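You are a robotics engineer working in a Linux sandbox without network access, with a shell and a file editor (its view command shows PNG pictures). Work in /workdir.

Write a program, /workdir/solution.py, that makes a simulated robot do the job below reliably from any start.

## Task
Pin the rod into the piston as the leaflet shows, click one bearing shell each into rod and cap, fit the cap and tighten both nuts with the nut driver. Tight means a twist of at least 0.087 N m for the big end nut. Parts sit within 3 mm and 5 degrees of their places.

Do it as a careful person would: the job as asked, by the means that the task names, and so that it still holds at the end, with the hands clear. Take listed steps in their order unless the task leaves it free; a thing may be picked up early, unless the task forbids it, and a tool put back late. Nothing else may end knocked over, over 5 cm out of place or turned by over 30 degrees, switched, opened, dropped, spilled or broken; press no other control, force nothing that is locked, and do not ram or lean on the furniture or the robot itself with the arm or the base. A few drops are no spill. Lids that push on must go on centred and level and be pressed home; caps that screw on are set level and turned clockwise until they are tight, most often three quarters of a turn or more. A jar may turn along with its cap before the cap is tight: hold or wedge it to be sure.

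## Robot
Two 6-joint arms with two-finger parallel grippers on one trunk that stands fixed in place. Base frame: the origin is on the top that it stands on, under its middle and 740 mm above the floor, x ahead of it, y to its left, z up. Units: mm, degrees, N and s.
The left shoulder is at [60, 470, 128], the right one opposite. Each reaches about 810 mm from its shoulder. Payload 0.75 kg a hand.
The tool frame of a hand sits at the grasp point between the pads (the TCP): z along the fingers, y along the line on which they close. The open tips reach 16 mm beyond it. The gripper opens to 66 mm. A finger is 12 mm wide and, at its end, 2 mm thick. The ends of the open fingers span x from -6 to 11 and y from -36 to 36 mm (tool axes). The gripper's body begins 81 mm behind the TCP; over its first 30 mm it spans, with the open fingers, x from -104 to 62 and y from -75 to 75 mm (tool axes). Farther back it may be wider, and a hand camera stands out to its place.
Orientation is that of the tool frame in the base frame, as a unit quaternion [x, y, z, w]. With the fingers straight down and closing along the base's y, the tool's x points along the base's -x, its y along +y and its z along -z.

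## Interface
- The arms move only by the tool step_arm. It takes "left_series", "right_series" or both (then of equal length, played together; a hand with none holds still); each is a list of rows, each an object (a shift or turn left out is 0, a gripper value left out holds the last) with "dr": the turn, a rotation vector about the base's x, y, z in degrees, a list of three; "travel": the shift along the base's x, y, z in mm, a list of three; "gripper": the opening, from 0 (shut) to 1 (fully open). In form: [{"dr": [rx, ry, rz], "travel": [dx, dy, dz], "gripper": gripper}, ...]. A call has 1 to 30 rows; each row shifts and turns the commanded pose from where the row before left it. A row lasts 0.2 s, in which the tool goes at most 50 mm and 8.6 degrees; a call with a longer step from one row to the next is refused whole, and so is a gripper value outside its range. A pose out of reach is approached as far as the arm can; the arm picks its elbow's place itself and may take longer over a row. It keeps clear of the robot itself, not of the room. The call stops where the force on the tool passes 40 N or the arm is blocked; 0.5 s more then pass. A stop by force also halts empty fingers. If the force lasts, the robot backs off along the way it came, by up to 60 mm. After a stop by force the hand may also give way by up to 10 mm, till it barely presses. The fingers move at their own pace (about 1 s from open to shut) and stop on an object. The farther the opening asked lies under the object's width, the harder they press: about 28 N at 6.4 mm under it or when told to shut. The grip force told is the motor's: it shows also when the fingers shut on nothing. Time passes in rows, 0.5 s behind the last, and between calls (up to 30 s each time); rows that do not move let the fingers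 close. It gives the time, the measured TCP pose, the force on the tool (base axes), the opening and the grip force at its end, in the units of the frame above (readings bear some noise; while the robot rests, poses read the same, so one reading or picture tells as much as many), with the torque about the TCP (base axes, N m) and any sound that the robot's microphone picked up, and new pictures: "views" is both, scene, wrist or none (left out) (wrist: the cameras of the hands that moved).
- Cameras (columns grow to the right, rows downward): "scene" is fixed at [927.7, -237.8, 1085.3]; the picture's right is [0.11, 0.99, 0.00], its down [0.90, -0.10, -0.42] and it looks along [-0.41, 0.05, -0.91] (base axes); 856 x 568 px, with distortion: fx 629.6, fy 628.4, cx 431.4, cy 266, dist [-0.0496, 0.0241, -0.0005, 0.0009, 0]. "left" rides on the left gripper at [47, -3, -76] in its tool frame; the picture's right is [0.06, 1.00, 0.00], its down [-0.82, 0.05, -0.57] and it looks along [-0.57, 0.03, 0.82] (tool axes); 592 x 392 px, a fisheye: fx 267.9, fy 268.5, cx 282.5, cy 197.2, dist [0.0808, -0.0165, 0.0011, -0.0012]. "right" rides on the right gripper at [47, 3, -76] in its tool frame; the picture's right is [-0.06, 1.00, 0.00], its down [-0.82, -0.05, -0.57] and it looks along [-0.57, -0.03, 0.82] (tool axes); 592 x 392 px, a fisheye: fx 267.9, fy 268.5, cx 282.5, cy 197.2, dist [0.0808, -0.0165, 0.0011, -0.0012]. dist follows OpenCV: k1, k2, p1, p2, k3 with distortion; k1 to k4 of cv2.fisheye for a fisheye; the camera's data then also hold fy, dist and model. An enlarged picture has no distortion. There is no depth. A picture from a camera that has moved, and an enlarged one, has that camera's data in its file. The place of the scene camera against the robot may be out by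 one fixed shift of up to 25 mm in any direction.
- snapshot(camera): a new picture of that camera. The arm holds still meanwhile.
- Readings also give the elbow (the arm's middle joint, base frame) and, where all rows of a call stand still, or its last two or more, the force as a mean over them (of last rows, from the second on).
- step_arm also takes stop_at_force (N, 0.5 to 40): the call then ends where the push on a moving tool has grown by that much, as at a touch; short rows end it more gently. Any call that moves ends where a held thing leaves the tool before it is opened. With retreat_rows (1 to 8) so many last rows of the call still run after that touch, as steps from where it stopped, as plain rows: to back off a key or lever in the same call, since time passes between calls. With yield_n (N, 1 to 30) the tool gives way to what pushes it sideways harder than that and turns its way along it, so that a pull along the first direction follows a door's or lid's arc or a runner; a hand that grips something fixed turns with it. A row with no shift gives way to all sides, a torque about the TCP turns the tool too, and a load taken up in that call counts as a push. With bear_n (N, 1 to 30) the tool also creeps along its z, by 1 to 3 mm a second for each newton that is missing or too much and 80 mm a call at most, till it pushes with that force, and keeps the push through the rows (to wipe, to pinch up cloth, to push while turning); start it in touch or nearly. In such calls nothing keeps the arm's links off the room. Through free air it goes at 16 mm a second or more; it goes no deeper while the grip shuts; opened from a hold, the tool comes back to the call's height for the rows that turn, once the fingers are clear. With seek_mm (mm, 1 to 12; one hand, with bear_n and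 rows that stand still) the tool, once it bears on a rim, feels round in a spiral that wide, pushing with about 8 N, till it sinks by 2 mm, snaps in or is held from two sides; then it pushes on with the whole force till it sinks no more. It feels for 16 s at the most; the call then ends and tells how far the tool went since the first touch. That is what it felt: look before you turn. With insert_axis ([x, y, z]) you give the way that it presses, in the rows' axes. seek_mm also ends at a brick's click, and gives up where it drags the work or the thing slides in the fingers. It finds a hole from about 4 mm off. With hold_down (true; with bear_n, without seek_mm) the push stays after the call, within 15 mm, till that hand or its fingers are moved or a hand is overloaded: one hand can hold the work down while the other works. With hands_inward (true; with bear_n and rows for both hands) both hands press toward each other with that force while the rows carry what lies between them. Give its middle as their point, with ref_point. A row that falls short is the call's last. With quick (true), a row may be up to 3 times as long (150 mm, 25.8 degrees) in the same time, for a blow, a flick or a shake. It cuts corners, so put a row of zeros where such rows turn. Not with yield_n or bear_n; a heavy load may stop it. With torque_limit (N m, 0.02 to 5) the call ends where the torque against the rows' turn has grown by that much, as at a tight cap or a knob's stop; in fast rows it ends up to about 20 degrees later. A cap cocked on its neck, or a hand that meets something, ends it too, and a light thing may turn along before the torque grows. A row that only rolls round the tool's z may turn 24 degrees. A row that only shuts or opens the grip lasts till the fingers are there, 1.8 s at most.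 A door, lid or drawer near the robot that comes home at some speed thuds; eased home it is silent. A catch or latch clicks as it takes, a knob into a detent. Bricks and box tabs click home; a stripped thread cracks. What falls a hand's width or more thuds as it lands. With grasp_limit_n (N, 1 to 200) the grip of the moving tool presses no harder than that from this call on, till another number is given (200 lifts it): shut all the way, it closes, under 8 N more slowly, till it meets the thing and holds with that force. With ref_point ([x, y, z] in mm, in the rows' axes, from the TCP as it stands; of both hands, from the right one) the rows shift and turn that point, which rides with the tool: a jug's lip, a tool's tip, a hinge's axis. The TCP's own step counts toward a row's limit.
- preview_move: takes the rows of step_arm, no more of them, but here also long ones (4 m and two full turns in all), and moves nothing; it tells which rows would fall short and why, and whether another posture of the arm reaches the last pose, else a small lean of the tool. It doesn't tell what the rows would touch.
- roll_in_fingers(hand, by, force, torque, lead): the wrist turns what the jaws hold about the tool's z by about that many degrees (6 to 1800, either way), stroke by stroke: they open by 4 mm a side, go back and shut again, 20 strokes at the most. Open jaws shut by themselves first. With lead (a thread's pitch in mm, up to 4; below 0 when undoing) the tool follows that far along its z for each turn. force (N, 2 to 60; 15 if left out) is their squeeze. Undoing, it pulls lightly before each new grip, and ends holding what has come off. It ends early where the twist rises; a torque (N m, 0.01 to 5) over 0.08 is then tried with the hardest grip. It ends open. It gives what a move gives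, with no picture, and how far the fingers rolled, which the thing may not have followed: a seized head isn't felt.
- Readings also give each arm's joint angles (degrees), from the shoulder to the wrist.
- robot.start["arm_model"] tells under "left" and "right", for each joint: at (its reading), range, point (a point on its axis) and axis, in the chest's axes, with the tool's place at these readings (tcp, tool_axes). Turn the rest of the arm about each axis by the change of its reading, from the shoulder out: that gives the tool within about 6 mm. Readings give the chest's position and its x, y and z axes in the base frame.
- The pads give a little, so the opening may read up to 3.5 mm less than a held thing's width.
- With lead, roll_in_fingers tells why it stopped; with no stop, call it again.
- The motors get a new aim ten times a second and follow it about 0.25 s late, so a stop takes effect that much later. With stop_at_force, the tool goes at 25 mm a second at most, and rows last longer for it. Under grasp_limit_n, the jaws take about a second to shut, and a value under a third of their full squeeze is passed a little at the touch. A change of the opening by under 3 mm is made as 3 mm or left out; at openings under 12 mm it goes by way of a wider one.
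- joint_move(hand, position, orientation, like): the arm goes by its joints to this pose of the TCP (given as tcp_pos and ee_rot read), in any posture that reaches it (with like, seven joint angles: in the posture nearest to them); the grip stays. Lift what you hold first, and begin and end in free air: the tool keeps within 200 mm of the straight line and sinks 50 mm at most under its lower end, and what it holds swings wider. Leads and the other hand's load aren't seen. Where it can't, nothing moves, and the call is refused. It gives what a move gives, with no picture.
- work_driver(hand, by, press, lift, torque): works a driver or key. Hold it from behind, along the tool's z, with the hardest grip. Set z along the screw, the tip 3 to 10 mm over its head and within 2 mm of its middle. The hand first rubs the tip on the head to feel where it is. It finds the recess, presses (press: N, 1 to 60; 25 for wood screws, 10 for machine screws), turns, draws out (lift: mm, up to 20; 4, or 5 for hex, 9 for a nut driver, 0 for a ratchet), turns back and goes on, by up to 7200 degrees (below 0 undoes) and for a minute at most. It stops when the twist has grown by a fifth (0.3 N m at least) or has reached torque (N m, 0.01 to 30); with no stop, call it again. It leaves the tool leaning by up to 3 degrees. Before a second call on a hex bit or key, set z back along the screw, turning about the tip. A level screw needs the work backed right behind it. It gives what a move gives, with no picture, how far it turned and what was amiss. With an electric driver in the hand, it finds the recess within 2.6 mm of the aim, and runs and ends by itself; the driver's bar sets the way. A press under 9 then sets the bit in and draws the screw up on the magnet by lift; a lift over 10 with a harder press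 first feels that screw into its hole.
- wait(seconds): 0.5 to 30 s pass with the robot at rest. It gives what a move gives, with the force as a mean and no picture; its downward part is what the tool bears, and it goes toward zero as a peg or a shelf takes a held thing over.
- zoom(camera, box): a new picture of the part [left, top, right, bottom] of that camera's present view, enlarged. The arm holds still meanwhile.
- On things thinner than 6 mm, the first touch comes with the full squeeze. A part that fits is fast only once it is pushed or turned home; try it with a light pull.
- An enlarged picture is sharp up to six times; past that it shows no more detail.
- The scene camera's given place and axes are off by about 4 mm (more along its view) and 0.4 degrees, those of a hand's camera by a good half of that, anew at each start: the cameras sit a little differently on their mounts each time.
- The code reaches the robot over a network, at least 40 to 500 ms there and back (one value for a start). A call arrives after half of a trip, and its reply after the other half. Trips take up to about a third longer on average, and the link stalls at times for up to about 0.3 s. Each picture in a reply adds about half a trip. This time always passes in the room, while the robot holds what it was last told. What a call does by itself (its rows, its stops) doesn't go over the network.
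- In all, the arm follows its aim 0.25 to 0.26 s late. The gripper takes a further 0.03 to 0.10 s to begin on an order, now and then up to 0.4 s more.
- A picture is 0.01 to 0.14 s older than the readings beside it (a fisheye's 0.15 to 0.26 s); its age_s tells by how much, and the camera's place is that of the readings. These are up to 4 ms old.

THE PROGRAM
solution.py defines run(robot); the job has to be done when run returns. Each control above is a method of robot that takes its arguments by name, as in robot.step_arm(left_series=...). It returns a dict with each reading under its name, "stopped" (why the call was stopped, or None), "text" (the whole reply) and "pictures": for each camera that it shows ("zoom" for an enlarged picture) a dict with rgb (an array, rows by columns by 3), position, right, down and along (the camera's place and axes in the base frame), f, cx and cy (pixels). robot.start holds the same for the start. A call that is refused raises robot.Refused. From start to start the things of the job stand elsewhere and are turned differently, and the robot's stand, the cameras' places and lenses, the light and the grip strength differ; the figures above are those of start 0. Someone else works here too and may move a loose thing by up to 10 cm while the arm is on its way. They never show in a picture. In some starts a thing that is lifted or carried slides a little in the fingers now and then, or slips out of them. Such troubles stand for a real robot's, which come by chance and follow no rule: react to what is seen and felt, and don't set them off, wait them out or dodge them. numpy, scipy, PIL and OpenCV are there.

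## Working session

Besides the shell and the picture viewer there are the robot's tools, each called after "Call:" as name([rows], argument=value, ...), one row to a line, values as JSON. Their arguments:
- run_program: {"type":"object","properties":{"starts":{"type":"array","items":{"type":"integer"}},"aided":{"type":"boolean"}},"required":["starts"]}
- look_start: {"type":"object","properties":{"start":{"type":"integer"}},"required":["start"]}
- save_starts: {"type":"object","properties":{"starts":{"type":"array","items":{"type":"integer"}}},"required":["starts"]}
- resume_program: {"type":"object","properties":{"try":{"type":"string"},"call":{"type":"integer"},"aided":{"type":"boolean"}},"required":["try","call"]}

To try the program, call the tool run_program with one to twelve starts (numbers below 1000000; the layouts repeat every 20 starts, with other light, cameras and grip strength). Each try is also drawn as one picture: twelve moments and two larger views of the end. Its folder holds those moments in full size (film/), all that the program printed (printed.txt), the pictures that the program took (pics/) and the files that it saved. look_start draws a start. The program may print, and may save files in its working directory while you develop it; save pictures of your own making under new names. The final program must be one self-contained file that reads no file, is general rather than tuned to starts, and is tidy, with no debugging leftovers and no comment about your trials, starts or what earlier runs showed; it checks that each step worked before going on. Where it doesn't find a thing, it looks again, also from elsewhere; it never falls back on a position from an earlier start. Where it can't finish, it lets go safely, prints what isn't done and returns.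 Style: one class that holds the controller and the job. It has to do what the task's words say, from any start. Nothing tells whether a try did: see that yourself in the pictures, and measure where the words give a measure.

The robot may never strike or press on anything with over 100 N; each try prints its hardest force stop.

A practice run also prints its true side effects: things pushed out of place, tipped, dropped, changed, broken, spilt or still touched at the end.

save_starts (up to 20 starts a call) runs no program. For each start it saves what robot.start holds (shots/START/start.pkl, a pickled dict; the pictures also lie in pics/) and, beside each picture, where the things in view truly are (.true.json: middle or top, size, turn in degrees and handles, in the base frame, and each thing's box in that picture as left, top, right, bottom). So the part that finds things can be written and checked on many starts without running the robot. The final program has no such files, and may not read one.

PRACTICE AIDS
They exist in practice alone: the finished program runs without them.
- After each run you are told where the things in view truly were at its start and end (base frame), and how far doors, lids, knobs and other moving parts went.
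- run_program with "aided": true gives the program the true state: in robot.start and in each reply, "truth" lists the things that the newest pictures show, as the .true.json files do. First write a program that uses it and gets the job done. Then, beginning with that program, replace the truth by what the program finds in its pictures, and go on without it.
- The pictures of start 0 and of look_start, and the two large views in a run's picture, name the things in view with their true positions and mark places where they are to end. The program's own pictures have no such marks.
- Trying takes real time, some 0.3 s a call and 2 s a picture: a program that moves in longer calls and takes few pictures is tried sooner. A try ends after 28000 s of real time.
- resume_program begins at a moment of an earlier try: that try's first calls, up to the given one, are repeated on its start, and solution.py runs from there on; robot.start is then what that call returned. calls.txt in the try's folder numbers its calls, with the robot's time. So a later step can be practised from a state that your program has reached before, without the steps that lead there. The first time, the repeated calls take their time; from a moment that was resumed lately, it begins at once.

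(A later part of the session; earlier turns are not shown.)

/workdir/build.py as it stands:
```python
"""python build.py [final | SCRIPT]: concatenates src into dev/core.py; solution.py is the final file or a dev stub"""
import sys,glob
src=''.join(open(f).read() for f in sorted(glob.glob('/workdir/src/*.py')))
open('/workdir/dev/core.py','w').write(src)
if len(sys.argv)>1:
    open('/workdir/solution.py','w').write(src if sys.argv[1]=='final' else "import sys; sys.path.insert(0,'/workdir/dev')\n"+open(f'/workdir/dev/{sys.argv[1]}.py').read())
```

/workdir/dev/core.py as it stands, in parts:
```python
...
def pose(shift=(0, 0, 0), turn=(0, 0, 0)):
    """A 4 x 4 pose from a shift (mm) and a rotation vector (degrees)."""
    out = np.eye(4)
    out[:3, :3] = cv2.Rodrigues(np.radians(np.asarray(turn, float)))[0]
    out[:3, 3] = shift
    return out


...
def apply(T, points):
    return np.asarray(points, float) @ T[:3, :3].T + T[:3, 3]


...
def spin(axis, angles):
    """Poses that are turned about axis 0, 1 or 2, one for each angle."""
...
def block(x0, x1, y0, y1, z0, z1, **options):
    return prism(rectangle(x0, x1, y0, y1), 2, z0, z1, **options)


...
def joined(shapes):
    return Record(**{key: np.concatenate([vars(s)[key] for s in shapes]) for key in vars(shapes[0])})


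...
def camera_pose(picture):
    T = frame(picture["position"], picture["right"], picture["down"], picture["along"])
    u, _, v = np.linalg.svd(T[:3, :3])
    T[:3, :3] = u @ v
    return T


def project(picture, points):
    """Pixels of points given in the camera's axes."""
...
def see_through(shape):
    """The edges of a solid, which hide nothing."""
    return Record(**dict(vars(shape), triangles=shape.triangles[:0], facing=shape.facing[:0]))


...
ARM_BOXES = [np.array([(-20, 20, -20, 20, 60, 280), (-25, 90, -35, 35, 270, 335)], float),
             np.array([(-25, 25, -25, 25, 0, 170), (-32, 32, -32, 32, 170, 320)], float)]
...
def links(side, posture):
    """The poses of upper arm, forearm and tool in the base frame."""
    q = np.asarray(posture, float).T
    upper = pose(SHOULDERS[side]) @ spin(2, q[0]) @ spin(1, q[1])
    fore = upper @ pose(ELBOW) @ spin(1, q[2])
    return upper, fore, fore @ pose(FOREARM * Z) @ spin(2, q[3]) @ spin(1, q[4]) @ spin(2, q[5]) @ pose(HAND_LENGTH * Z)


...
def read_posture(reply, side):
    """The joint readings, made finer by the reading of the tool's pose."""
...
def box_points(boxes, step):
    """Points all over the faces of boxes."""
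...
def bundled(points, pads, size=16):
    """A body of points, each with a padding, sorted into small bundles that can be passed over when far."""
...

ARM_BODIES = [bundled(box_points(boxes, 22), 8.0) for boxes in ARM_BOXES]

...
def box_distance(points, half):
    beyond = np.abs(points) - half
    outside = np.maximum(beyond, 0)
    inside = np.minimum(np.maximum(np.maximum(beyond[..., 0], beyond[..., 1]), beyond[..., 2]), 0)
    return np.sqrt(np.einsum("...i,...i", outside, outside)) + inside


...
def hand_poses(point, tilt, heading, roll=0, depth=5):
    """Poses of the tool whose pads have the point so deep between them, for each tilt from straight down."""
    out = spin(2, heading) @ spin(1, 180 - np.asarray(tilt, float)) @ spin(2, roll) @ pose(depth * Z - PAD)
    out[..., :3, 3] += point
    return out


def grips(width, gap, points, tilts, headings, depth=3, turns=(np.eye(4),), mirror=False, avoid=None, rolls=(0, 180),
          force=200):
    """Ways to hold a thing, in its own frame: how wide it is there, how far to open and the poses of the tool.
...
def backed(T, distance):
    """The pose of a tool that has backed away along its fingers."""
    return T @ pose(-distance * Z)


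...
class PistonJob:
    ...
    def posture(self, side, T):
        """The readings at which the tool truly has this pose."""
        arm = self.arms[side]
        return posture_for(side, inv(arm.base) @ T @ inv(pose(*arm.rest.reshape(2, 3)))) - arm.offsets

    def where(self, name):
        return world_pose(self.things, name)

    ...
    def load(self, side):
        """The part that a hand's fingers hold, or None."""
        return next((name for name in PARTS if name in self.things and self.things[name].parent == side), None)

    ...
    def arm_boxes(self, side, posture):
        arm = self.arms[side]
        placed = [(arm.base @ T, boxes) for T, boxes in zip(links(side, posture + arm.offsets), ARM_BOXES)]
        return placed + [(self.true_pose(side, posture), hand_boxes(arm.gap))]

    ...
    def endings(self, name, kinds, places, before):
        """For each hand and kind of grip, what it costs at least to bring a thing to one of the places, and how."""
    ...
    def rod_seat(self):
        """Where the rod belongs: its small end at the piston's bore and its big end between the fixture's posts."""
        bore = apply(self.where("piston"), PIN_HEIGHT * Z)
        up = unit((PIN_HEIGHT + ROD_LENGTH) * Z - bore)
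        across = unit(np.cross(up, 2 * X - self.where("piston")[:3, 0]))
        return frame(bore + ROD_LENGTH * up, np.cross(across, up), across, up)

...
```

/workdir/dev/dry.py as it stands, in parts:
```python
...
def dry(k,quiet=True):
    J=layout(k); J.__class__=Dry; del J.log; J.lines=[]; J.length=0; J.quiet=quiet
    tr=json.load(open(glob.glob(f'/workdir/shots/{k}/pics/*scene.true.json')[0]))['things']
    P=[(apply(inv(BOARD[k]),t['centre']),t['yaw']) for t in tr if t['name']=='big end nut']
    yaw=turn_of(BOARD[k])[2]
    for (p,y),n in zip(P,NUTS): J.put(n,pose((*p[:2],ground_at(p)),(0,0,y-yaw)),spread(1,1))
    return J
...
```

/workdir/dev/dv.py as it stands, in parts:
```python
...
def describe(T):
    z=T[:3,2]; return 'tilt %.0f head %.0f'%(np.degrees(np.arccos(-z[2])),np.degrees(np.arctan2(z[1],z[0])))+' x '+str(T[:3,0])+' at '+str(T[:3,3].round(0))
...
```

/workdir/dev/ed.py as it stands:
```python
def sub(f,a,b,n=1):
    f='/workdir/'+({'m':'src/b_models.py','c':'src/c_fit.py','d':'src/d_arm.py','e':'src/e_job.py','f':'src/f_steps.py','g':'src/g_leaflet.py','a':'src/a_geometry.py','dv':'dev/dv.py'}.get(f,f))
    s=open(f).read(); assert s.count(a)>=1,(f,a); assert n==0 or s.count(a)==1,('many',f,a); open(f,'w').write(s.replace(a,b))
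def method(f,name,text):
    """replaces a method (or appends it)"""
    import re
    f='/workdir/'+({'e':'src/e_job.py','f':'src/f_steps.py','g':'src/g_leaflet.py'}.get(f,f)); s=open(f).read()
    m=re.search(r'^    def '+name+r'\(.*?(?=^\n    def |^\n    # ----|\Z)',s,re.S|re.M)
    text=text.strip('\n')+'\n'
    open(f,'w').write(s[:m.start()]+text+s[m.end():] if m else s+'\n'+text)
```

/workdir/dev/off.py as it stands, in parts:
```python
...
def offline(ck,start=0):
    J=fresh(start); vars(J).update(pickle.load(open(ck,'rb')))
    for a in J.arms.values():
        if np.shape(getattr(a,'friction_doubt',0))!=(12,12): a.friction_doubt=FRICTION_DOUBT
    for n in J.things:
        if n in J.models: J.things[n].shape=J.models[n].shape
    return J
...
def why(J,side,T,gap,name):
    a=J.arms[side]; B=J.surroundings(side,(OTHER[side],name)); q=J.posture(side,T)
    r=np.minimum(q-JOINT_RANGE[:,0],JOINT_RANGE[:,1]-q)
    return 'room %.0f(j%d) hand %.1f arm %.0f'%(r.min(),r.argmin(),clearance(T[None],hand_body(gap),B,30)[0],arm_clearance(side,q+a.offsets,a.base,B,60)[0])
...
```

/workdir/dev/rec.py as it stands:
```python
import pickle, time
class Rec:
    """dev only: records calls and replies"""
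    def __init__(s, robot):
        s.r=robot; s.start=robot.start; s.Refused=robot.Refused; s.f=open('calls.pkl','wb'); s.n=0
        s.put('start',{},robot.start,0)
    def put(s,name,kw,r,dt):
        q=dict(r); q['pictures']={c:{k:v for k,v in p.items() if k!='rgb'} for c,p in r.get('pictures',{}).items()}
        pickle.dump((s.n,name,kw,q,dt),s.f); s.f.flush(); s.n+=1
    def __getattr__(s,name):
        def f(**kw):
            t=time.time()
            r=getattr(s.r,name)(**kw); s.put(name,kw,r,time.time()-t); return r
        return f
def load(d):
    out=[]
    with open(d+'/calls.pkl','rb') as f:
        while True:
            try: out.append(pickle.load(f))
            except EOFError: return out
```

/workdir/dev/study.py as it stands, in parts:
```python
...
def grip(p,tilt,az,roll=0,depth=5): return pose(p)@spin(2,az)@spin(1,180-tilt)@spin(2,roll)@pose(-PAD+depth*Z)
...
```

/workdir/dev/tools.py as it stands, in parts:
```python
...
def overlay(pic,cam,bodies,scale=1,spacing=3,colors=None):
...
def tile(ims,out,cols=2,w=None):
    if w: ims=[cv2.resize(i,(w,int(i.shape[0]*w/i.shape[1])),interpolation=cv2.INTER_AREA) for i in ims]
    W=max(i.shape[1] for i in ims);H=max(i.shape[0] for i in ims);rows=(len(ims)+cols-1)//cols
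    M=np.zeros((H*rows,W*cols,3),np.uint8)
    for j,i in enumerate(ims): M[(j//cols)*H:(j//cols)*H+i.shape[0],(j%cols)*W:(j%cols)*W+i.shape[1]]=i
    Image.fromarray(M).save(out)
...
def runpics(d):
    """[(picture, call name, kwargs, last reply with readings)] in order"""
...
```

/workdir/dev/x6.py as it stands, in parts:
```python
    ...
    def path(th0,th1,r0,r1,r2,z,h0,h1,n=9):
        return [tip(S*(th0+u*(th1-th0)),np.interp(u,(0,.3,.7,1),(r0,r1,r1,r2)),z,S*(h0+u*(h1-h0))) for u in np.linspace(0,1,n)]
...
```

```bash
cd /workdir/dev; cat > /tmp/p6.py <<'E'
import sys; sys.path.insert(0,'/workdir/dev')
from dry import *
for k in map(int,sys.argv[1].split(',')):
    J=dry(k); print('LAYOUT',k); J.things['piston'].pose=spin(2,180)
    P=J.rod_seat()@HALVES
    g=grips(21.5, 30, [(0, 0, z) for z in (-56, -63, -70,-77,-84,-91)], range(30, 86, 5), (0, 180), avoid=J.models['rod'].boxes)
    E=J.endings('rod',itertools.product(SIDES,[g]),P,[42*Z])
    for e in E:
        for i in np.argsort(e.costs)[:5:2]:
            if e.costs[i]>30: continue
            T=P[e.best[i]]@e.grip.poses[i]; print(' place',e.side,'%.1f (%.1f)'%(e.costs[i],g.costs[i]),describe(T),why(J,e.side,T,30,'rod'),'| back',why(J,e.side,backed(T,40),30,'rod'),'| up',why(J,e.side,pose(42*Z)@T,22,'rod'))
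E
python /tmp/p6.py 1,3,7,13,4,8,14,5,11 2>&1 | cut -c1-230
```

```text
LAYOUT 1
 place right 7.2 (0.0) tilt 65 head -0 x [0.42 0.   0.91] at [-13.   0. 106.] room 6(j1) hand 4.9 arm 13 | back room 13(j1) hand 9.1 arm 3 | up room 2(j2) hand 5.0 arm 27
 place right 9.4 (0.0) tilt 65 head -0 x [-0.42  0.   -0.91] at [-10.   0. 105.] room 5(j1) hand 3.3 arm 14 | back room 12(j1) hand 22.6 arm 5 | up room 1(j2) hand 3.7 arm 28
 place right 10.3 (0.0) tilt 65 head -0 x [0.42 0.   0.91] at [-13.   0.  99.] room 5(j1) hand 6.8 arm 10 | back room 12(j1) hand 5.7 arm 1 | up room 3(j2) hand 3.5 arm 24
LAYOUT 3
 place left 24.0 (0.0) tilt 50 head -0 x [ 0.64 -0.    0.77] at [-12.   0.  95.] room 18(j1) hand 1.9 arm -2 | back room 24(j1) hand 16.4 arm 2 | up room 20(j2) hand 2.0 arm 4
 place left 29.2 (0.0) tilt 55 head -0 x [0.57 0.   0.82] at [-13.   0. 101.] room 19(j1) hand 3.3 arm -7 | back room 25(j1) hand 17.7 arm 1 | up room 21(j1) hand 3.4 arm -0
 place right 13.5 (0.0) tilt 65 head -0 x [0.42 0.   0.91] at [-13.   0. 106.] room 6(j1) hand 4.9 arm 3 | back room 13(j1) hand 20.0 arm 7 | up room 2(j2) hand 5.0 arm 7
 place right 15.3 (0.0) tilt 70 head -0 x [0.34 0.   0.94] at [-13.   0. 111.] room 6(j1) hand 2.1 arm 2 | back room 13(j1) hand 16.2 arm 4 | up room 7(j2) hand 6.8 arm 7
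 place right 15.5 (0.0) tilt 65 head -0 x [0.42 0.   0.91] at [-13.   0.  99.] room 5(j1) hand 6.8 arm 2 | back room 12(j1) hand 16.5 arm 5 | up room 3(j2) hand 3.5 arm 6
LAYOUT 7
 place left 28.2 (0.0) tilt 55 head -0 x [ 0.57 -0.    0.82] at [-13.   0. 101.] room 19(j1) hand 3.3 arm -7 | back room 25(j1) hand 17.7 arm 7 | up room 21(j1) hand 3.4 arm -4
 place left 29.0 (0.0) tilt 60 head -0 x [ 0.5  -0.    0.87] at [-13.   0. 107.] room 20(j1) hand 1.9 arm -7 | back room 25(j1) hand 18.5 arm 7 | up room 22(j1) hand 5.0 arm -3
 place right 18.5 (0.0) tilt 65 head -0 x [0.42 0.   0.91] at [-13.   0. 106.] room 6(j1) hand 4.9 arm 4 | back room 13(j1) hand 12.1 arm -6 | up room 2(j2) hand 5.0 arm 14
 place right 20.1 (0.0) tilt 65 head -0 x [-0.42  0.   -0.91] at [-10.   0. 105.] room 5(j1) hand 3.3 arm 5 | back room 12(j1) hand 22.6 arm -5 | up room 1(j2) hand 3.7 arm 14
 place right 22.5 (0.0) tilt 65 head -0 x [0.42 0.   0.91] at [-13.   0.  99.] room 5(j1) hand 6.8 arm 3 | back room 12(j1) hand 8.6 arm -9 | up room 3(j2) hand 3.5 arm 12
LAYOUT 13
 place left 13.1 (0.0) tilt 55 head -0 x [0.57 0.   0.82] at [-13.   0. 101.] room 19(j1) hand 3.3 arm 2 | back room 25(j1) hand 17.7 arm 7 | up room 21(j1) hand 3.4 arm 5
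 place left 16.0 (0.0) tilt 60 head -0 x [ 0.5  -0.    0.87] at [-13.   0. 107.] room 20(j1) hand 1.9 arm -0 | back room 25(j1) hand 18.5 arm 10 | up room 22(j1) hand 5.0 arm 3
 place left 16.1 (0.0) tilt 60 head -0 x [ 0.5  -0.    0.87] at [-13.   0. 100.] room 19(j1) hand 5.2 arm -1 | back room 25(j1) hand 20.6 arm 8 | up room 22(j1) hand 4.0 arm 2
 place right 18.4 (0.0) tilt 65 head -0 x [0.42 0.   0.91] at [-13.   0. 106.] room 6(j1) hand 4.9 arm 0 | back room 13(j1) hand 20.7 arm 3 | up room 2(j2) hand 5.0 arm 4
 place right 20.7 (0.0) tilt 65 head -0 x [0.42 0.   0.91] at [-13.   0.  99.] room 5(j1) hand 6.8 arm -1 | back room 12(j1) hand 23.7 arm 2 | up room 3(j2) hand 3.5 arm 4
 place right 22.1 (0.0) tilt 65 head -0 x [-0.42  0.   -0.91] at [-10.   0. 105.] room 5(j1) hand 3.3 arm 0 | back room 12(j1) hand 22.6 arm 3 | up room 1(j2) hand 3.7 arm 3
LAYOUT 4
 place left 3.7 (0.0) tilt 55 head -0 x [ 0.57 -0.    0.82] at [-13.   0. 101.] room 19(j1) hand 3.3 arm 10 | back room 25(j1) hand 17.7 arm 13 | up room 21(j1) hand 3.4 arm 13
 place left 4.6 (0.0) tilt 60 head -0 x [ 0.5  -0.    0.87] at [-13.   0. 100.] room 19(j1) hand 5.2 arm 8 | back room 25(j1) hand 20.6 arm 11 | up room 22(j1) hand 4.0 arm 12
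 place left 5.4 (0.0) tilt 60 head -0 x [0.5  0.   0.87] at [-13.   0. 107.] room 20(j1) hand 1.9 arm 9 | back room 25(j1) hand 18.5 arm 12 | up room 22(j1) hand 5.0 arm 13
 place right 8.0 (0.0) tilt 65 head -0 x [0.42 0.   0.91] at [-13.   0. 106.] room 6(j1) hand 4.9 arm 16 | back room 13(j1) hand 20.7 arm 1 | up room 2(j2) hand 5.0 arm 26
 place right 10.2 (0.0) tilt 65 head -0 x [-0.42  0.   -0.91] at [-10.   0. 105.] room 5(j1) hand 3.3 arm 17 | back room 12(j1) hand 22.6 arm 2 | up room 1(j2) hand 3.7 arm 26
 place right 10.4 (0.0) tilt 65 head -0 x [0.42 0.   0.91] at [-13.   0.  99.] room 5(j1) hand 6.8 arm 14 | back room 12(j1) hand 23.7 arm -2 | up room 3(j2) hand 3.5 arm 25
LAYOUT 8
 place left 2.5 (0.0) tilt 55 head -0 x [0.57 0.   0.82] at [-13.   0. 101.] room 19(j1) hand 3.3 arm 11 | back room 25(j1) hand 17.7 arm 17 | up room 21(j1) hand 3.4 arm 17
 place left 2.8 (0.0) tilt 60 head -0 x [ 0.5  -0.    0.87] at [-13.   0. 100.] room 19(j1) hand 5.2 arm 9 | back room 25(j1) hand 20.6 arm 14 | up room 22(j1) hand 4.0 arm 17
 place left 3.3 (0.0) tilt 65 head -0 x [0.42 0.   0.91] at [-13.   0. 106.] room 19(j1) hand 4.9 arm 9 | back room 25(j1) hand 20.7 arm 11 | up room 22(j1) hand 5.0 arm 18
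 place right 2.9 (0.0) tilt 65 head -0 x [0.42 0.   0.91] at [-13.   0. 106.] room 6(j1) hand 4.9 arm 23 | back room 13(j1) hand 20.7 arm 17 | up room 2(j2) hand 5.0 arm 32
 place right 3.6 (0.0) tilt 65 head -0 x [0.42 0.   0.91] at [-13.   0.  99.] room 5(j1) hand 6.8 arm 21 | back room 12(j1) hand 23.7 arm 15 | up room 3(j2) hand 3.5 arm 31
 place right 3.7 (0.0) tilt 70 head -0 x [0.34 0.   0.94] at [-13.   0. 104.] room 6(j1) hand 3.3 arm 17 | back room 12(j1) hand 17.6 arm 7 | up room 7(j2) hand 5.9 arm 26
LAYOUT 14
 place left 2.4 (0.0) tilt 55 head -0 x [0.57 0.   0.82] at [-13.   0. 101.] room 19(j1) hand 3.3 arm 14 | back room 25(j1) hand 17.7 arm 11 | up room 21(j1) hand 3.4 arm 17
 place left 3.7 (0.0) tilt 60 head -0 x [ 0.5  -0.    0.87] at [-13.   0. 100.] room 19(j1) hand 5.2 arm 11 | back room 25(j1) hand 20.6 arm 9 | up room 22(j1) hand 4.0 arm 14
 place left 4.5 (0.0) tilt 60 head -0 x [ 0.5  -0.    0.87] at [-13.   0. 107.] room 20(j1) hand 1.9 arm 11 | back room 25(j1) hand 18.5 arm 10 | up room 22(j1) hand 5.0 arm 15
LAYOUT 5
 place right 1.0 (0.0) tilt 55 head -0 x [0.57 0.   0.82] at [-13.   0. 101.] room 23(j1) hand 3.3 arm 30 | back room 28(j1) hand 17.7 arm 21 | up room 26(j1) hand 3.4 arm 38
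 place right 1.1 (0.0) tilt 60 head -0 x [0.5  0.   0.87] at [-13.   0. 100.] room 23(j1) hand 5.2 arm 22 | back room 28(j1) hand 7.5 arm 12 | up room 26(j1) hand 4.0 arm 31
 place right 2.4 (0.0) tilt 60 head -0 x [0.5  0.   0.87] at [-13.   0. 107.] room 24(j1) hand 1.9 arm 24 | back room 28(j1) hand 11.0 arm 13 | up room 26(j1) hand 5.0 arm 33
LAYOUT 11
 place left 18.7 (0.0) tilt 80 head -0 x [-0.17  0.   -0.98] at [-12.   0. 116.] room 1(j1) hand 4.2 arm 16 | back room 6(j1) hand 24.2 arm 3 | up room 2(j2) hand 6.9 arm 28
 place right 0.0 (0.0) tilt 65 head -0 x [0.42 0.   0.91] at [-13.   0. 106.] room 31(j1) hand 4.9 arm 25 | back room 35(j1) hand 20.7 arm 39 | up room 34(j1) hand 5.0 arm 37
 place right 0.0 (0.0) tilt 70 head -0 x [0.34 0.   0.94] at [-13.   0. 104.] room 29(j1) hand 3.3 arm 21 | back room 34(j1) hand 17.6 arm 34 | up room 34(j1) hand 5.9 arm 34
 place right 0.4 (0.0) tilt 60 head -0 x [0.5  0.   0.87] at [-13.   0. 100.] room 31(j1) hand 5.2 arm 26 | back room 36(j1) hand 20.6 arm 41 | up room 34(j1) hand 4.0 arm 38
```

```bash
cd /workdir; ls runs/056_start20 | head -20; ls runs/056_start20/film; ls runs/056_start20/pics | head -30; sed -n 1,60p dev/tools.py
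```

```text
calls.pkl
calls.txt
ck_s1.pkl
ck_s10.pkl
ck_s11.pkl
ck_s12.pkl
ck_s2.pkl
ck_s3.pkl
ck_s4.pkl
ck_s5.pkl
ck_s6.pkl
ck_s7.pkl
ck_s8.pkl
ck_s9.pkl
film
film.png
log.txt
look_0005_left.jpg
look_0007_left.jpg
look_0009_left.jpg
00_0s.png
01_47s.png
02_117s.png
03_190s.png
04_292s.png
05_544s.png
06_644s.png
07_883s.png
08_1093s.png
09_1226s.png
10_1239s.png
11_1242s.png
000_left.json
000_left.png
000_right.json
000_right.png
000_scene.json
000_scene.png
001_scene.json
001_scene.png
007_left.json
007_left.png
009_left.json
009_left.png
011_left.json
011_left.png
014_left.json
014_left.png
018_right.json
018_right.png
020_right.json
020_right.png
022_right.json
022_right.png
025_right.json
025_right.png
030_zoom.json
030_zoom.png
033_zoom.json
033_zoom.png
048_zoom.json
048_zoom.png
import json, glob, pickle, numpy as np, cv2
from PIL import Image
from core import *
def loadpic(path):
    p=json.load(open(path.replace('.png','.json')))
    p={k:(np.array(v) if isinstance(v,list) else v) for k,v in p.items()}
    p['rgb']=np.array(Image.open(path).convert('RGB')); p['name']=path
    return p
def overlay(pic,cam,bodies,scale=1,spacing=3,colors=None):
    im=pic['rgb'].copy()
    if scale!=1: im=cv2.resize(im,None,fx=scale,fy=scale,interpolation=cv2.INTER_CUBIC)
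    vis=visible_edges(pic,cam,bodies,spacing)
    cols=[(0,255,0),(0,255,255),(255,0,255),(60,60,255),(255,255,0),(255,0,0)]
    for k,((s,T),ix) in enumerate(zip(bodies,vis)):
        if not len(ix): continue
        px=project(pic,apply(inv(cam)@T,s.points[ix]))
        for u in (px+0.5)*scale-0.5:
            cv2.circle(im,(int(round(u[0]*16)),int(round(u[1]*16))),12,cols[k%6] if colors is None else colors[k],-1,cv2.LINE_AA,4)
    return im
def tile(ims,out,cols=2,w=None):
    if w: ims=[cv2.resize(i,(w,int(i.shape[0]*w/i.shape[1])),interpolation=cv2.INTER_AREA) for i in ims]
    W=max(i.shape[1] for i in ims);H=max(i.shape[0] for i in ims);rows=(len(ims)+cols-1)//cols
    M=np.zeros((H*rows,W*cols,3),np.uint8)
    for j,i in enumerate(ims): M[(j//cols)*H:(j//cols)*H+i.shape[0],(j%cols)*W:(j%cols)*W+i.shape[1]]=i
    Image.fromarray(M).save(out)
BOARD={s:pose((555,30,0)) for s in range(20)}
BOARD.update({5:pose((505,-20,0)),15:pose((505,-20,0)),9:pose((555,-20,0)),10:pose((555,-70,0)),11:pose((505,-70,0)),16:pose((371.2,-10.9,0),(0,0,45))})
from rec import load
def toolpose(r,h):
    T=np.eye(4); T[:3,:3]=Rotation.from_quat(r[h+'_ee_rot']).as_matrix(); T[:3,3]=r[h+'_tcp_pos']; return T
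def runpics(d):
    """[(picture, call name, kwargs, last reply with readings)] in order"""
    files=sorted(glob.glob(d+'/pics/*.png')); out=[]; last=None; used={}
    for n,name,kw,r,dt in load(d):
        if 'left_tcp_pos' in r: last=r
        for c in r['pictures']:
            fs=[f for f in files if f.endswith('_'+c+'.png')]; i=used.get(c,0); used[c]=i+1
            p=loadpic(fs[i]); p['cam']=kw.get('camera',c); p['call']=n; out.append((p,name,kw,last))
    return out
```

```bash
cd /workdir/dev; cat > /tmp/p7.py <<'E'
import sys; sys.path.insert(0,'/workdir/dev')
from dry import *
J=offline('/workdir/runs/056_start20/ck_s3.pkl',0)
R=runpics('/workdir/runs/056_start20')
ims=[]
for p,name,kw,last in R:
    if p['cam']=='scene' and 120<p['call']<200: print(p['name'],p['call'],name,kw)
E
python /tmp/p7.py; grep -n "=== STEP" ../runs/056_start20/log.txt
```

```text
/workdir/runs/056_start20/pics/150_zoom.png 125 zoom {'camera': 'scene', 'box': [298, 185, 552, 439]}
/workdir/runs/056_start20/pics/178_zoom.png 151 zoom {'camera': 'scene', 'box': [321, 231, 529, 439]}
/workdir/runs/056_start20/pics/219_zoom.png 187 zoom {'camera': 'scene', 'box': [347, 231, 555, 439]}
/workdir/runs/056_start20/pics/222_scene.png 190 snapshot {'camera': 'scene'}
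/workdir/runs/056_start20/pics/223_zoom.png 191 zoom {'camera': 'scene', 'box': [277, 218, 618, 559]}
1:[0 t0] === STEP 0 finding the parts
26:[21 t38] === STEP 1 turning the piston's open side to the robot
69:[89 t128] === STEP 2 setting the rod into the piston
108:[151 t206] === STEP 3 putting the pin in
157:[210 t288] === STEP 4 pushing the pin home
185:[236 t313] === STEP 5 clicking a shell into the rod
218:[287 t384] === STEP 6 clicking a shell into the cap
261:[350 t487] === STEP 7 fitting the cap
297:[403 t557] === STEP 8 starting the nut 1
325:[446 t612] === STEP 9 starting the nut 2
380:[527 t701] === STEP 10 tightening the nut 1
502:[642 t942] === STEP 11 tightening the nut 2
640:[776 t1197] === STEP 12 putting the driver back
```

View /workdir/runs/056_start20/film/03_190s.png

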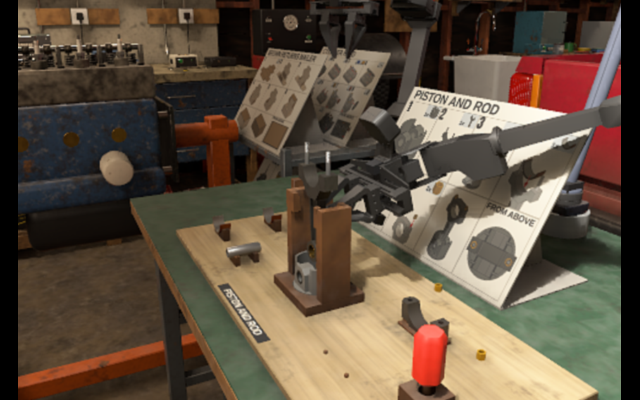

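```bash
cd /workdir/dev; cat > /tmp/p7.py <<'E'
import sys; sys.path.insert(0,'/workdir/dev')
from dry import *
J=offline('/workdir/runs/056_start20/ck_s3.pkl',0)
R=runpics('/workdir/runs/056_start20')
ims=[]
for p,name,kw,last in R:
    if p['cam']=='scene' and name=='snapshot' and p['call']>5:
        print(p['name'],p['call'],name,kw)
        B=[]
        for side in SIDES:
            q=read_posture(last,side)
            for T,boxes in J.arm_boxes(side,q)[:2]:
                B.append((see_through(joined([block(*b,step=3) for b in boxes])),T))
        ims.append(overlay(p,J.where('scene camera'),B,2,3)[:900,300:1700])
tile(ims[:1],'/workdir/pics/m.png',1)
E
python /tmp/p7.py
```

```text
/workdir/runs/056_start20/pics/080_scene.png 64 snapshot {'camera': 'scene'}
/workdir/runs/056_start20/pics/222_scene.png 190 snapshot {'camera': 'scene'}
/workdir/runs/056_start20/pics/247_scene.png 214 snapshot {'camera': 'scene'}
/workdir/runs/056_start20/pics/410_scene.png 366 snapshot {'camera': 'scene'}
/workdir/runs/056_start20/pics/468_scene.png 422 snapshot {'camera': 'scene'}
/workdir/runs/056_start20/pics/516_scene.png 469 snapshot {'camera': 'scene'}
/workdir/runs/056_start20/pics/856_scene.png 797 snapshot {'camera': 'scene'}
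/workdir/runs/056_start20/pics/858_scene.png 799 snapshot {'camera': 'scene'}
/workdir/runs/056_start20/pics/860_scene.png 801 snapshot {'camera': 'scene'}
/workdir/runs/056_start20/pics/864_scene.png 805 snapshot {'camera': 'scene'}
/workdir/runs/056_start20/pics/866_scene.png 807 snapshot {'camera': 'scene'}
/workdir/runs/056_start20/pics/868_scene.png 809 snapshot {'camera': 'scene'}
/workdir/runs/056_start20/pics/872_scene.png 813 snapshot {'camera': 'scene'}
/workdir/runs/056_start20/pics/874_scene.png 815 snapshot {'camera': 'scene'}
/workdir/runs/056_start20/pics/876_scene.png 817 snapshot {'camera': 'scene'}
```

View /workdir/pics/m.png

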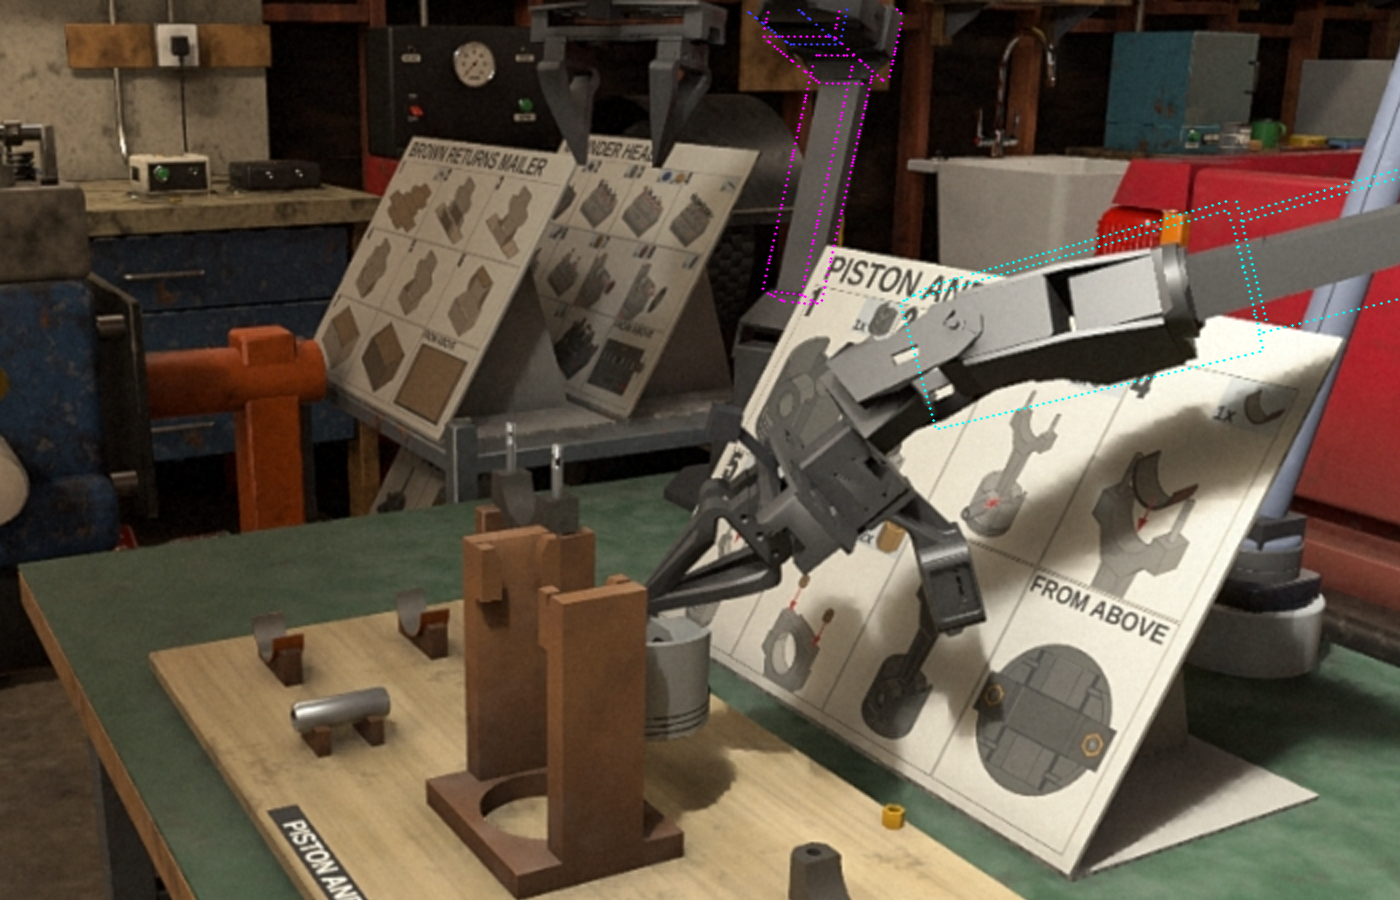

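```bash
cd /workdir/dev; python - <<'E'
from ed import *
sub('d',"ARM_BODIES = [bundled(box_points(boxes, 22), 8.0) for boxes in ARM_BOXES]",
"""ARM_BODIES = [bundled(box_points(ARM_BOXES[0], 22), 8.0),
              bundled(np.outer(np.linspace(0, 300, 32), Z), np.repeat([34.0, 39.0], [19, 13]))]""")
E
cd ..; python build.py; cd dev; python /tmp/p6.py 1,3,7,13,10 2>&1 | cut -c1-230
```

```text
LAYOUT 1
 place right 3.2 (0.0) tilt 65 head -0 x [0.42 0.   0.91] at [-13.   0. 106.] room 6(j1) hand 4.9 arm 28 | back room 13(j1) hand 9.1 arm 14 | up room 2(j2) hand 5.0 arm 41
 place right 4.5 (0.0) tilt 65 head -0 x [0.42 0.   0.91] at [-13.   0.  99.] room 5(j1) hand 6.8 arm 26 | back room 12(j1) hand 5.7 arm 11 | up room 3(j2) hand 3.5 arm 40
 place right 6.1 (0.0) tilt 65 head -0 x [-0.42  0.   -0.91] at [-10.   0. 105.] room 5(j1) hand 3.3 arm 29 | back room 12(j1) hand 22.6 arm 15 | up room 1(j2) hand 3.7 arm 42
LAYOUT 3
 place left 15.7 (0.0) tilt 50 head -0 x [ 0.64 -0.    0.77] at [-12.   0.  95.] room 18(j1) hand 1.9 arm 2 | back room 24(j1) hand 16.4 arm 7 | up room 20(j2) hand 2.0 arm 10
 place left 16.7 (0.0) tilt 55 head -0 x [ 0.57 -0.    0.82] at [-13.   0. 101.] room 19(j1) hand 3.3 arm -1 | back room 25(j1) hand 17.7 arm 3 | up room 21(j1) hand 3.4 arm 8
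 place left 23.2 (0.0) tilt 50 head -0 x [0.64 0.   0.77] at [-12.   0.  88.] room 17(j1) hand 1.9 arm 1 | back room 23(j1) hand 18.5 arm 4 | up room 20(j1) hand -0.0 arm 9
 place right 13.5 (0.0) tilt 65 head -0 x [0.42 0.   0.91] at [-13.   0. 106.] room 6(j1) hand 4.9 arm 3 | back room 13(j1) hand 20.0 arm 7 | up room 2(j2) hand 5.0 arm 7
 place right 15.3 (0.0) tilt 70 head -0 x [0.34 0.   0.94] at [-13.   0. 111.] room 6(j1) hand 2.1 arm 2 | back room 13(j1) hand 16.2 arm 4 | up room 7(j2) hand 6.8 arm 7
 place right 15.5 (0.0) tilt 65 head -0 x [0.42 0.   0.91] at [-13.   0.  99.] room 5(j1) hand 6.8 arm 2 | back room 12(j1) hand 16.5 arm 5 | up room 3(j2) hand 3.5 arm 6
LAYOUT 7
 place left 28.2 (0.0) tilt 55 head -0 x [0.57 0.   0.82] at [-13.   0. 101.] room 19(j1) hand 3.3 arm -7 | back room 25(j1) hand 17.7 arm 7 | up room 21(j1) hand 3.4 arm -4
 place left 28.4 (0.0) tilt 60 head -0 x [ 0.5  -0.    0.87] at [-13.   0. 107.] room 20(j1) hand 1.9 arm -7 | back room 25(j1) hand 18.5 arm 8 | up room 22(j1) hand 5.0 arm -3
 place left 29.0 (0.0) tilt 60 head -0 x [ 0.5  -0.    0.87] at [-13.   0. 100.] room 19(j1) hand 5.2 arm -7 | back room 25(j1) hand 17.4 arm 6 | up room 22(j1) hand 4.0 arm -4
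 place right 8.5 (0.0) tilt 65 head -0 x [0.42 0.   0.91] at [-13.   0. 106.] room 6(j1) hand 4.9 arm 11 | back room 13(j1) hand 12.1 arm 2 | up room 2(j2) hand 5.0 arm 21
 place right 10.9 (0.0) tilt 65 head -0 x [-0.42  0.   -0.91] at [-10.   0. 105.] room 5(j1) hand 3.3 arm 12 | back room 12(j1) hand 22.6 arm 3 | up room 1(j2) hand 3.7 arm 21
 place right 11.0 (0.0) tilt 65 head -0 x [0.42 0.   0.91] at [-13.   0.  99.] room 5(j1) hand 6.8 arm 9 | back room 12(j1) hand 8.6 arm -0 | up room 3(j2) hand 3.5 arm 20
LAYOUT 13
 place left 13.1 (0.0) tilt 55 head -0 x [0.57 0.   0.82] at [-13.   0. 101.] room 19(j1) hand 3.3 arm 2 | back room 25(j1) hand 17.7 arm 7 | up room 21(j1) hand 3.4 arm 5
 place left 16.0 (0.0) tilt 60 head -0 x [ 0.5  -0.    0.87] at [-13.   0. 107.] room 20(j1) hand 1.9 arm -0 | back room 25(j1) hand 18.5 arm 10 | up room 22(j1) hand 5.0 arm 3
 place left 16.1 (0.0) tilt 60 head -0 x [ 0.5  -0.    0.87] at [-13.   0. 100.] room 19(j1) hand 5.2 arm -1 | back room 25(j1) hand 20.6 arm 8 | up room 22(j1) hand 4.0 arm 2
 place right 17.8 (0.0) tilt 65 head -0 x [0.42 0.   0.91] at [-13.   0. 106.] room 6(j1) hand 4.9 arm 0 | back room 13(j1) hand 20.7 arm 5 | up room 2(j2) hand 5.0 arm 4
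 place right 19.3 (0.0) tilt 70 head -0 x [0.34 0.   0.94] at [-13.   0. 111.] room 6(j1) hand 2.1 arm -1 | back room 13(j1) hand 20.5 arm 3 | up room 7(j2) hand 6.8 arm 4
 place right 19.9 (0.0) tilt 65 head -0 x [0.42 0.   0.91] at [-13.   0.  99.] room 5(j1) hand 6.8 arm -1 | back room 12(j1) hand 23.7 arm 4 | up room 3(j2) hand 3.5 arm 4
LAYOUT 10
 place right 2.0 (0.0) tilt 55 head -0 x [0.57 0.   0.82] at [-13.   0. 101.] room 26(j1) hand 3.3 arm 12 | back room 31(j1) hand 17.7 arm 25 | up room 29(j1) hand 3.4 arm 23
 place right 2.0 (0.0) tilt 60 head -0 x [ 0.5  -0.    0.87] at [-13.   0. 100.] room 26(j1) hand 5.2 arm 11 | back room 31(j1) hand 13.8 arm 16 | up room 29(j1) hand 4.0 arm 23
 place right 2.7 (0.0) tilt 60 head -0 x [0.5  0.   0.87] at [-13.   0. 107.] room 26(j1) hand 1.9 arm 13 | back room 32(j1) hand 17.2 arm 19 | up room 29(j1) hand 5.0 arm 25
```

```bash
cd /workdir/dev; cat > /tmp/p8.py <<'E'
import sys; sys.path.insert(0,'/workdir/dev')
from dry import *
for k,side,tilt,z in ((3,'right',65,-63),(7,'left',55,-70),(7,'right',65,-63),(13,'left',55,-70),(13,'right',65,-63),(10,'right',55,-70)):
    J=dry(k); J.things['piston'].pose=spin(2,180)
    T=hand_poses((0,0,166+z),tilt,0,180,3); 
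    if T[2,0]<0: T=hand_poses((0,0,166+z),tilt,0,0,3)
    a=J.arms[side]; q=J.posture(side,T); L=[a.base@l for l in links(side,q)]
    out=[]
    for li,body in ((0,ARM_BODIES[0]),(1,ARM_BODIES[1])):
        P=apply(L[li],body.points.reshape(-1,3)); loc=apply(inv(J.where('leaflet')),P)
        for b in J.models['leaflet'].boxes:
            b=b.reshape(3,2); d=box_distance(loc-b.mean(1),np.ptp(b,axis=1)/2)-body.pads.ravel(); i=d.argmin()
            out.append(f'link{li} {d[i]:.0f} at {body.points.reshape(-1,3)[i].round()} leaf {loc[i].round()}')
    print(k,side,q.round(),why(J,side,T,30,'rod')); print('   '+'\n   '.join(out[::2]))
E
python /tmp/p8.py
```

```text
3 right [ 59.  58.  40. -66.  58. -95.] room 6(j1) hand 4.9 arm 3
   link0 3 at [ 90.  35. 270.] leaf [  11. -212.  215.]
   link1 29 at [0. 0. 0.] leaf [  63. -214.  233.]
7 left [-54.  45.  61.  58.  52.  97.] room 19(j1) hand 3.3 arm -7
   link0 -7 at [ 90. -35. 270.] leaf [ -9. 133. 297.]
   link1 6 at [0. 0. 0.] leaf [ 37. 153. 320.]
7 right [ 59.  58.  40. -66.  58. -95.] room 6(j1) hand 4.9 arm 11
   link0 60 at [ 90.  35. 335.] leaf [ -17. -277.  269.]
   link1 11 at [  0.   0. 126.] leaf [  40. -230.  224.]
13 left [-54.  45.  61.  58.  52.  97.] room 19(j1) hand 3.3 arm 2
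   link0 2 at [ 90. -35. 270.] leaf [ 10. 209. 286.]
   link1 25 at [0. 0. 0.] leaf [ 55. 229. 309.]
13 right [ 59.  58.  40. -66.  58. -95.] room 6(j1) hand 4.9 arm 0
   link0 0 at [ 90.  35. 313.] leaf [   4. -217.  244.]
   link1 10 at [ 0.  0. 39.] leaf [  42. -225.  237.]
10 right [ 51.  38.  73. -62.  47. -92.] room 26(j1) hand 3.3 arm 12
   link0 12 at [ 90.  18. 270.] leaf [   3. -185.  324.]
   link1 20 at [ 0.  0. 39.] leaf [  46. -173.  331.]
```

```bash
cd /workdir/dev; cat > /tmp/p9.py <<'E'
import sys; sys.path.insert(0,'/workdir/dev')
from dry import *
ims=[]
for d in sorted(glob.glob('/workdir/shots/*'),key=lambda d:int(d.split('/')[-1])):
    st=pickle.load(open(d+'/start.pkl','rb')); p=st['pictures']['scene']; cam=camera_pose(p)
    for side in SIDES:
        q=read_posture(st,side); L=links(side,q)
        e=apply(inv(cam),apply(L[0],(40,0,290))); u=project(p,e)[0]
        r=int(p['f']*110/e[2])
        if e[2]>0 and r<u[0]<856-r and r<u[1]<568-r:
            B=[(see_through(joined([block(*b,step=2) for b in boxes])),T) for T,boxes in zip(L,ARM_BOXES)]
            p2=dict(p,rgb=(255*(p['rgb']/255.)**0.6).astype(np.uint8))
            im=overlay(p2,cam,B[:1],3,2); x,y=(u*3).astype(int)
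            ims.append((r,cv2.resize(im[y-3*r:y+3*r,x-3*r:x+3*r],(400,400))))
print(len(ims))
ims.sort(key=lambda t:-t[0])
tile([i for _,i in ims[:12]],'/workdir/pics/m.png',4)
E
python /tmp/p9.py; ls ../shots | wc -l
```

```text
7
20
```

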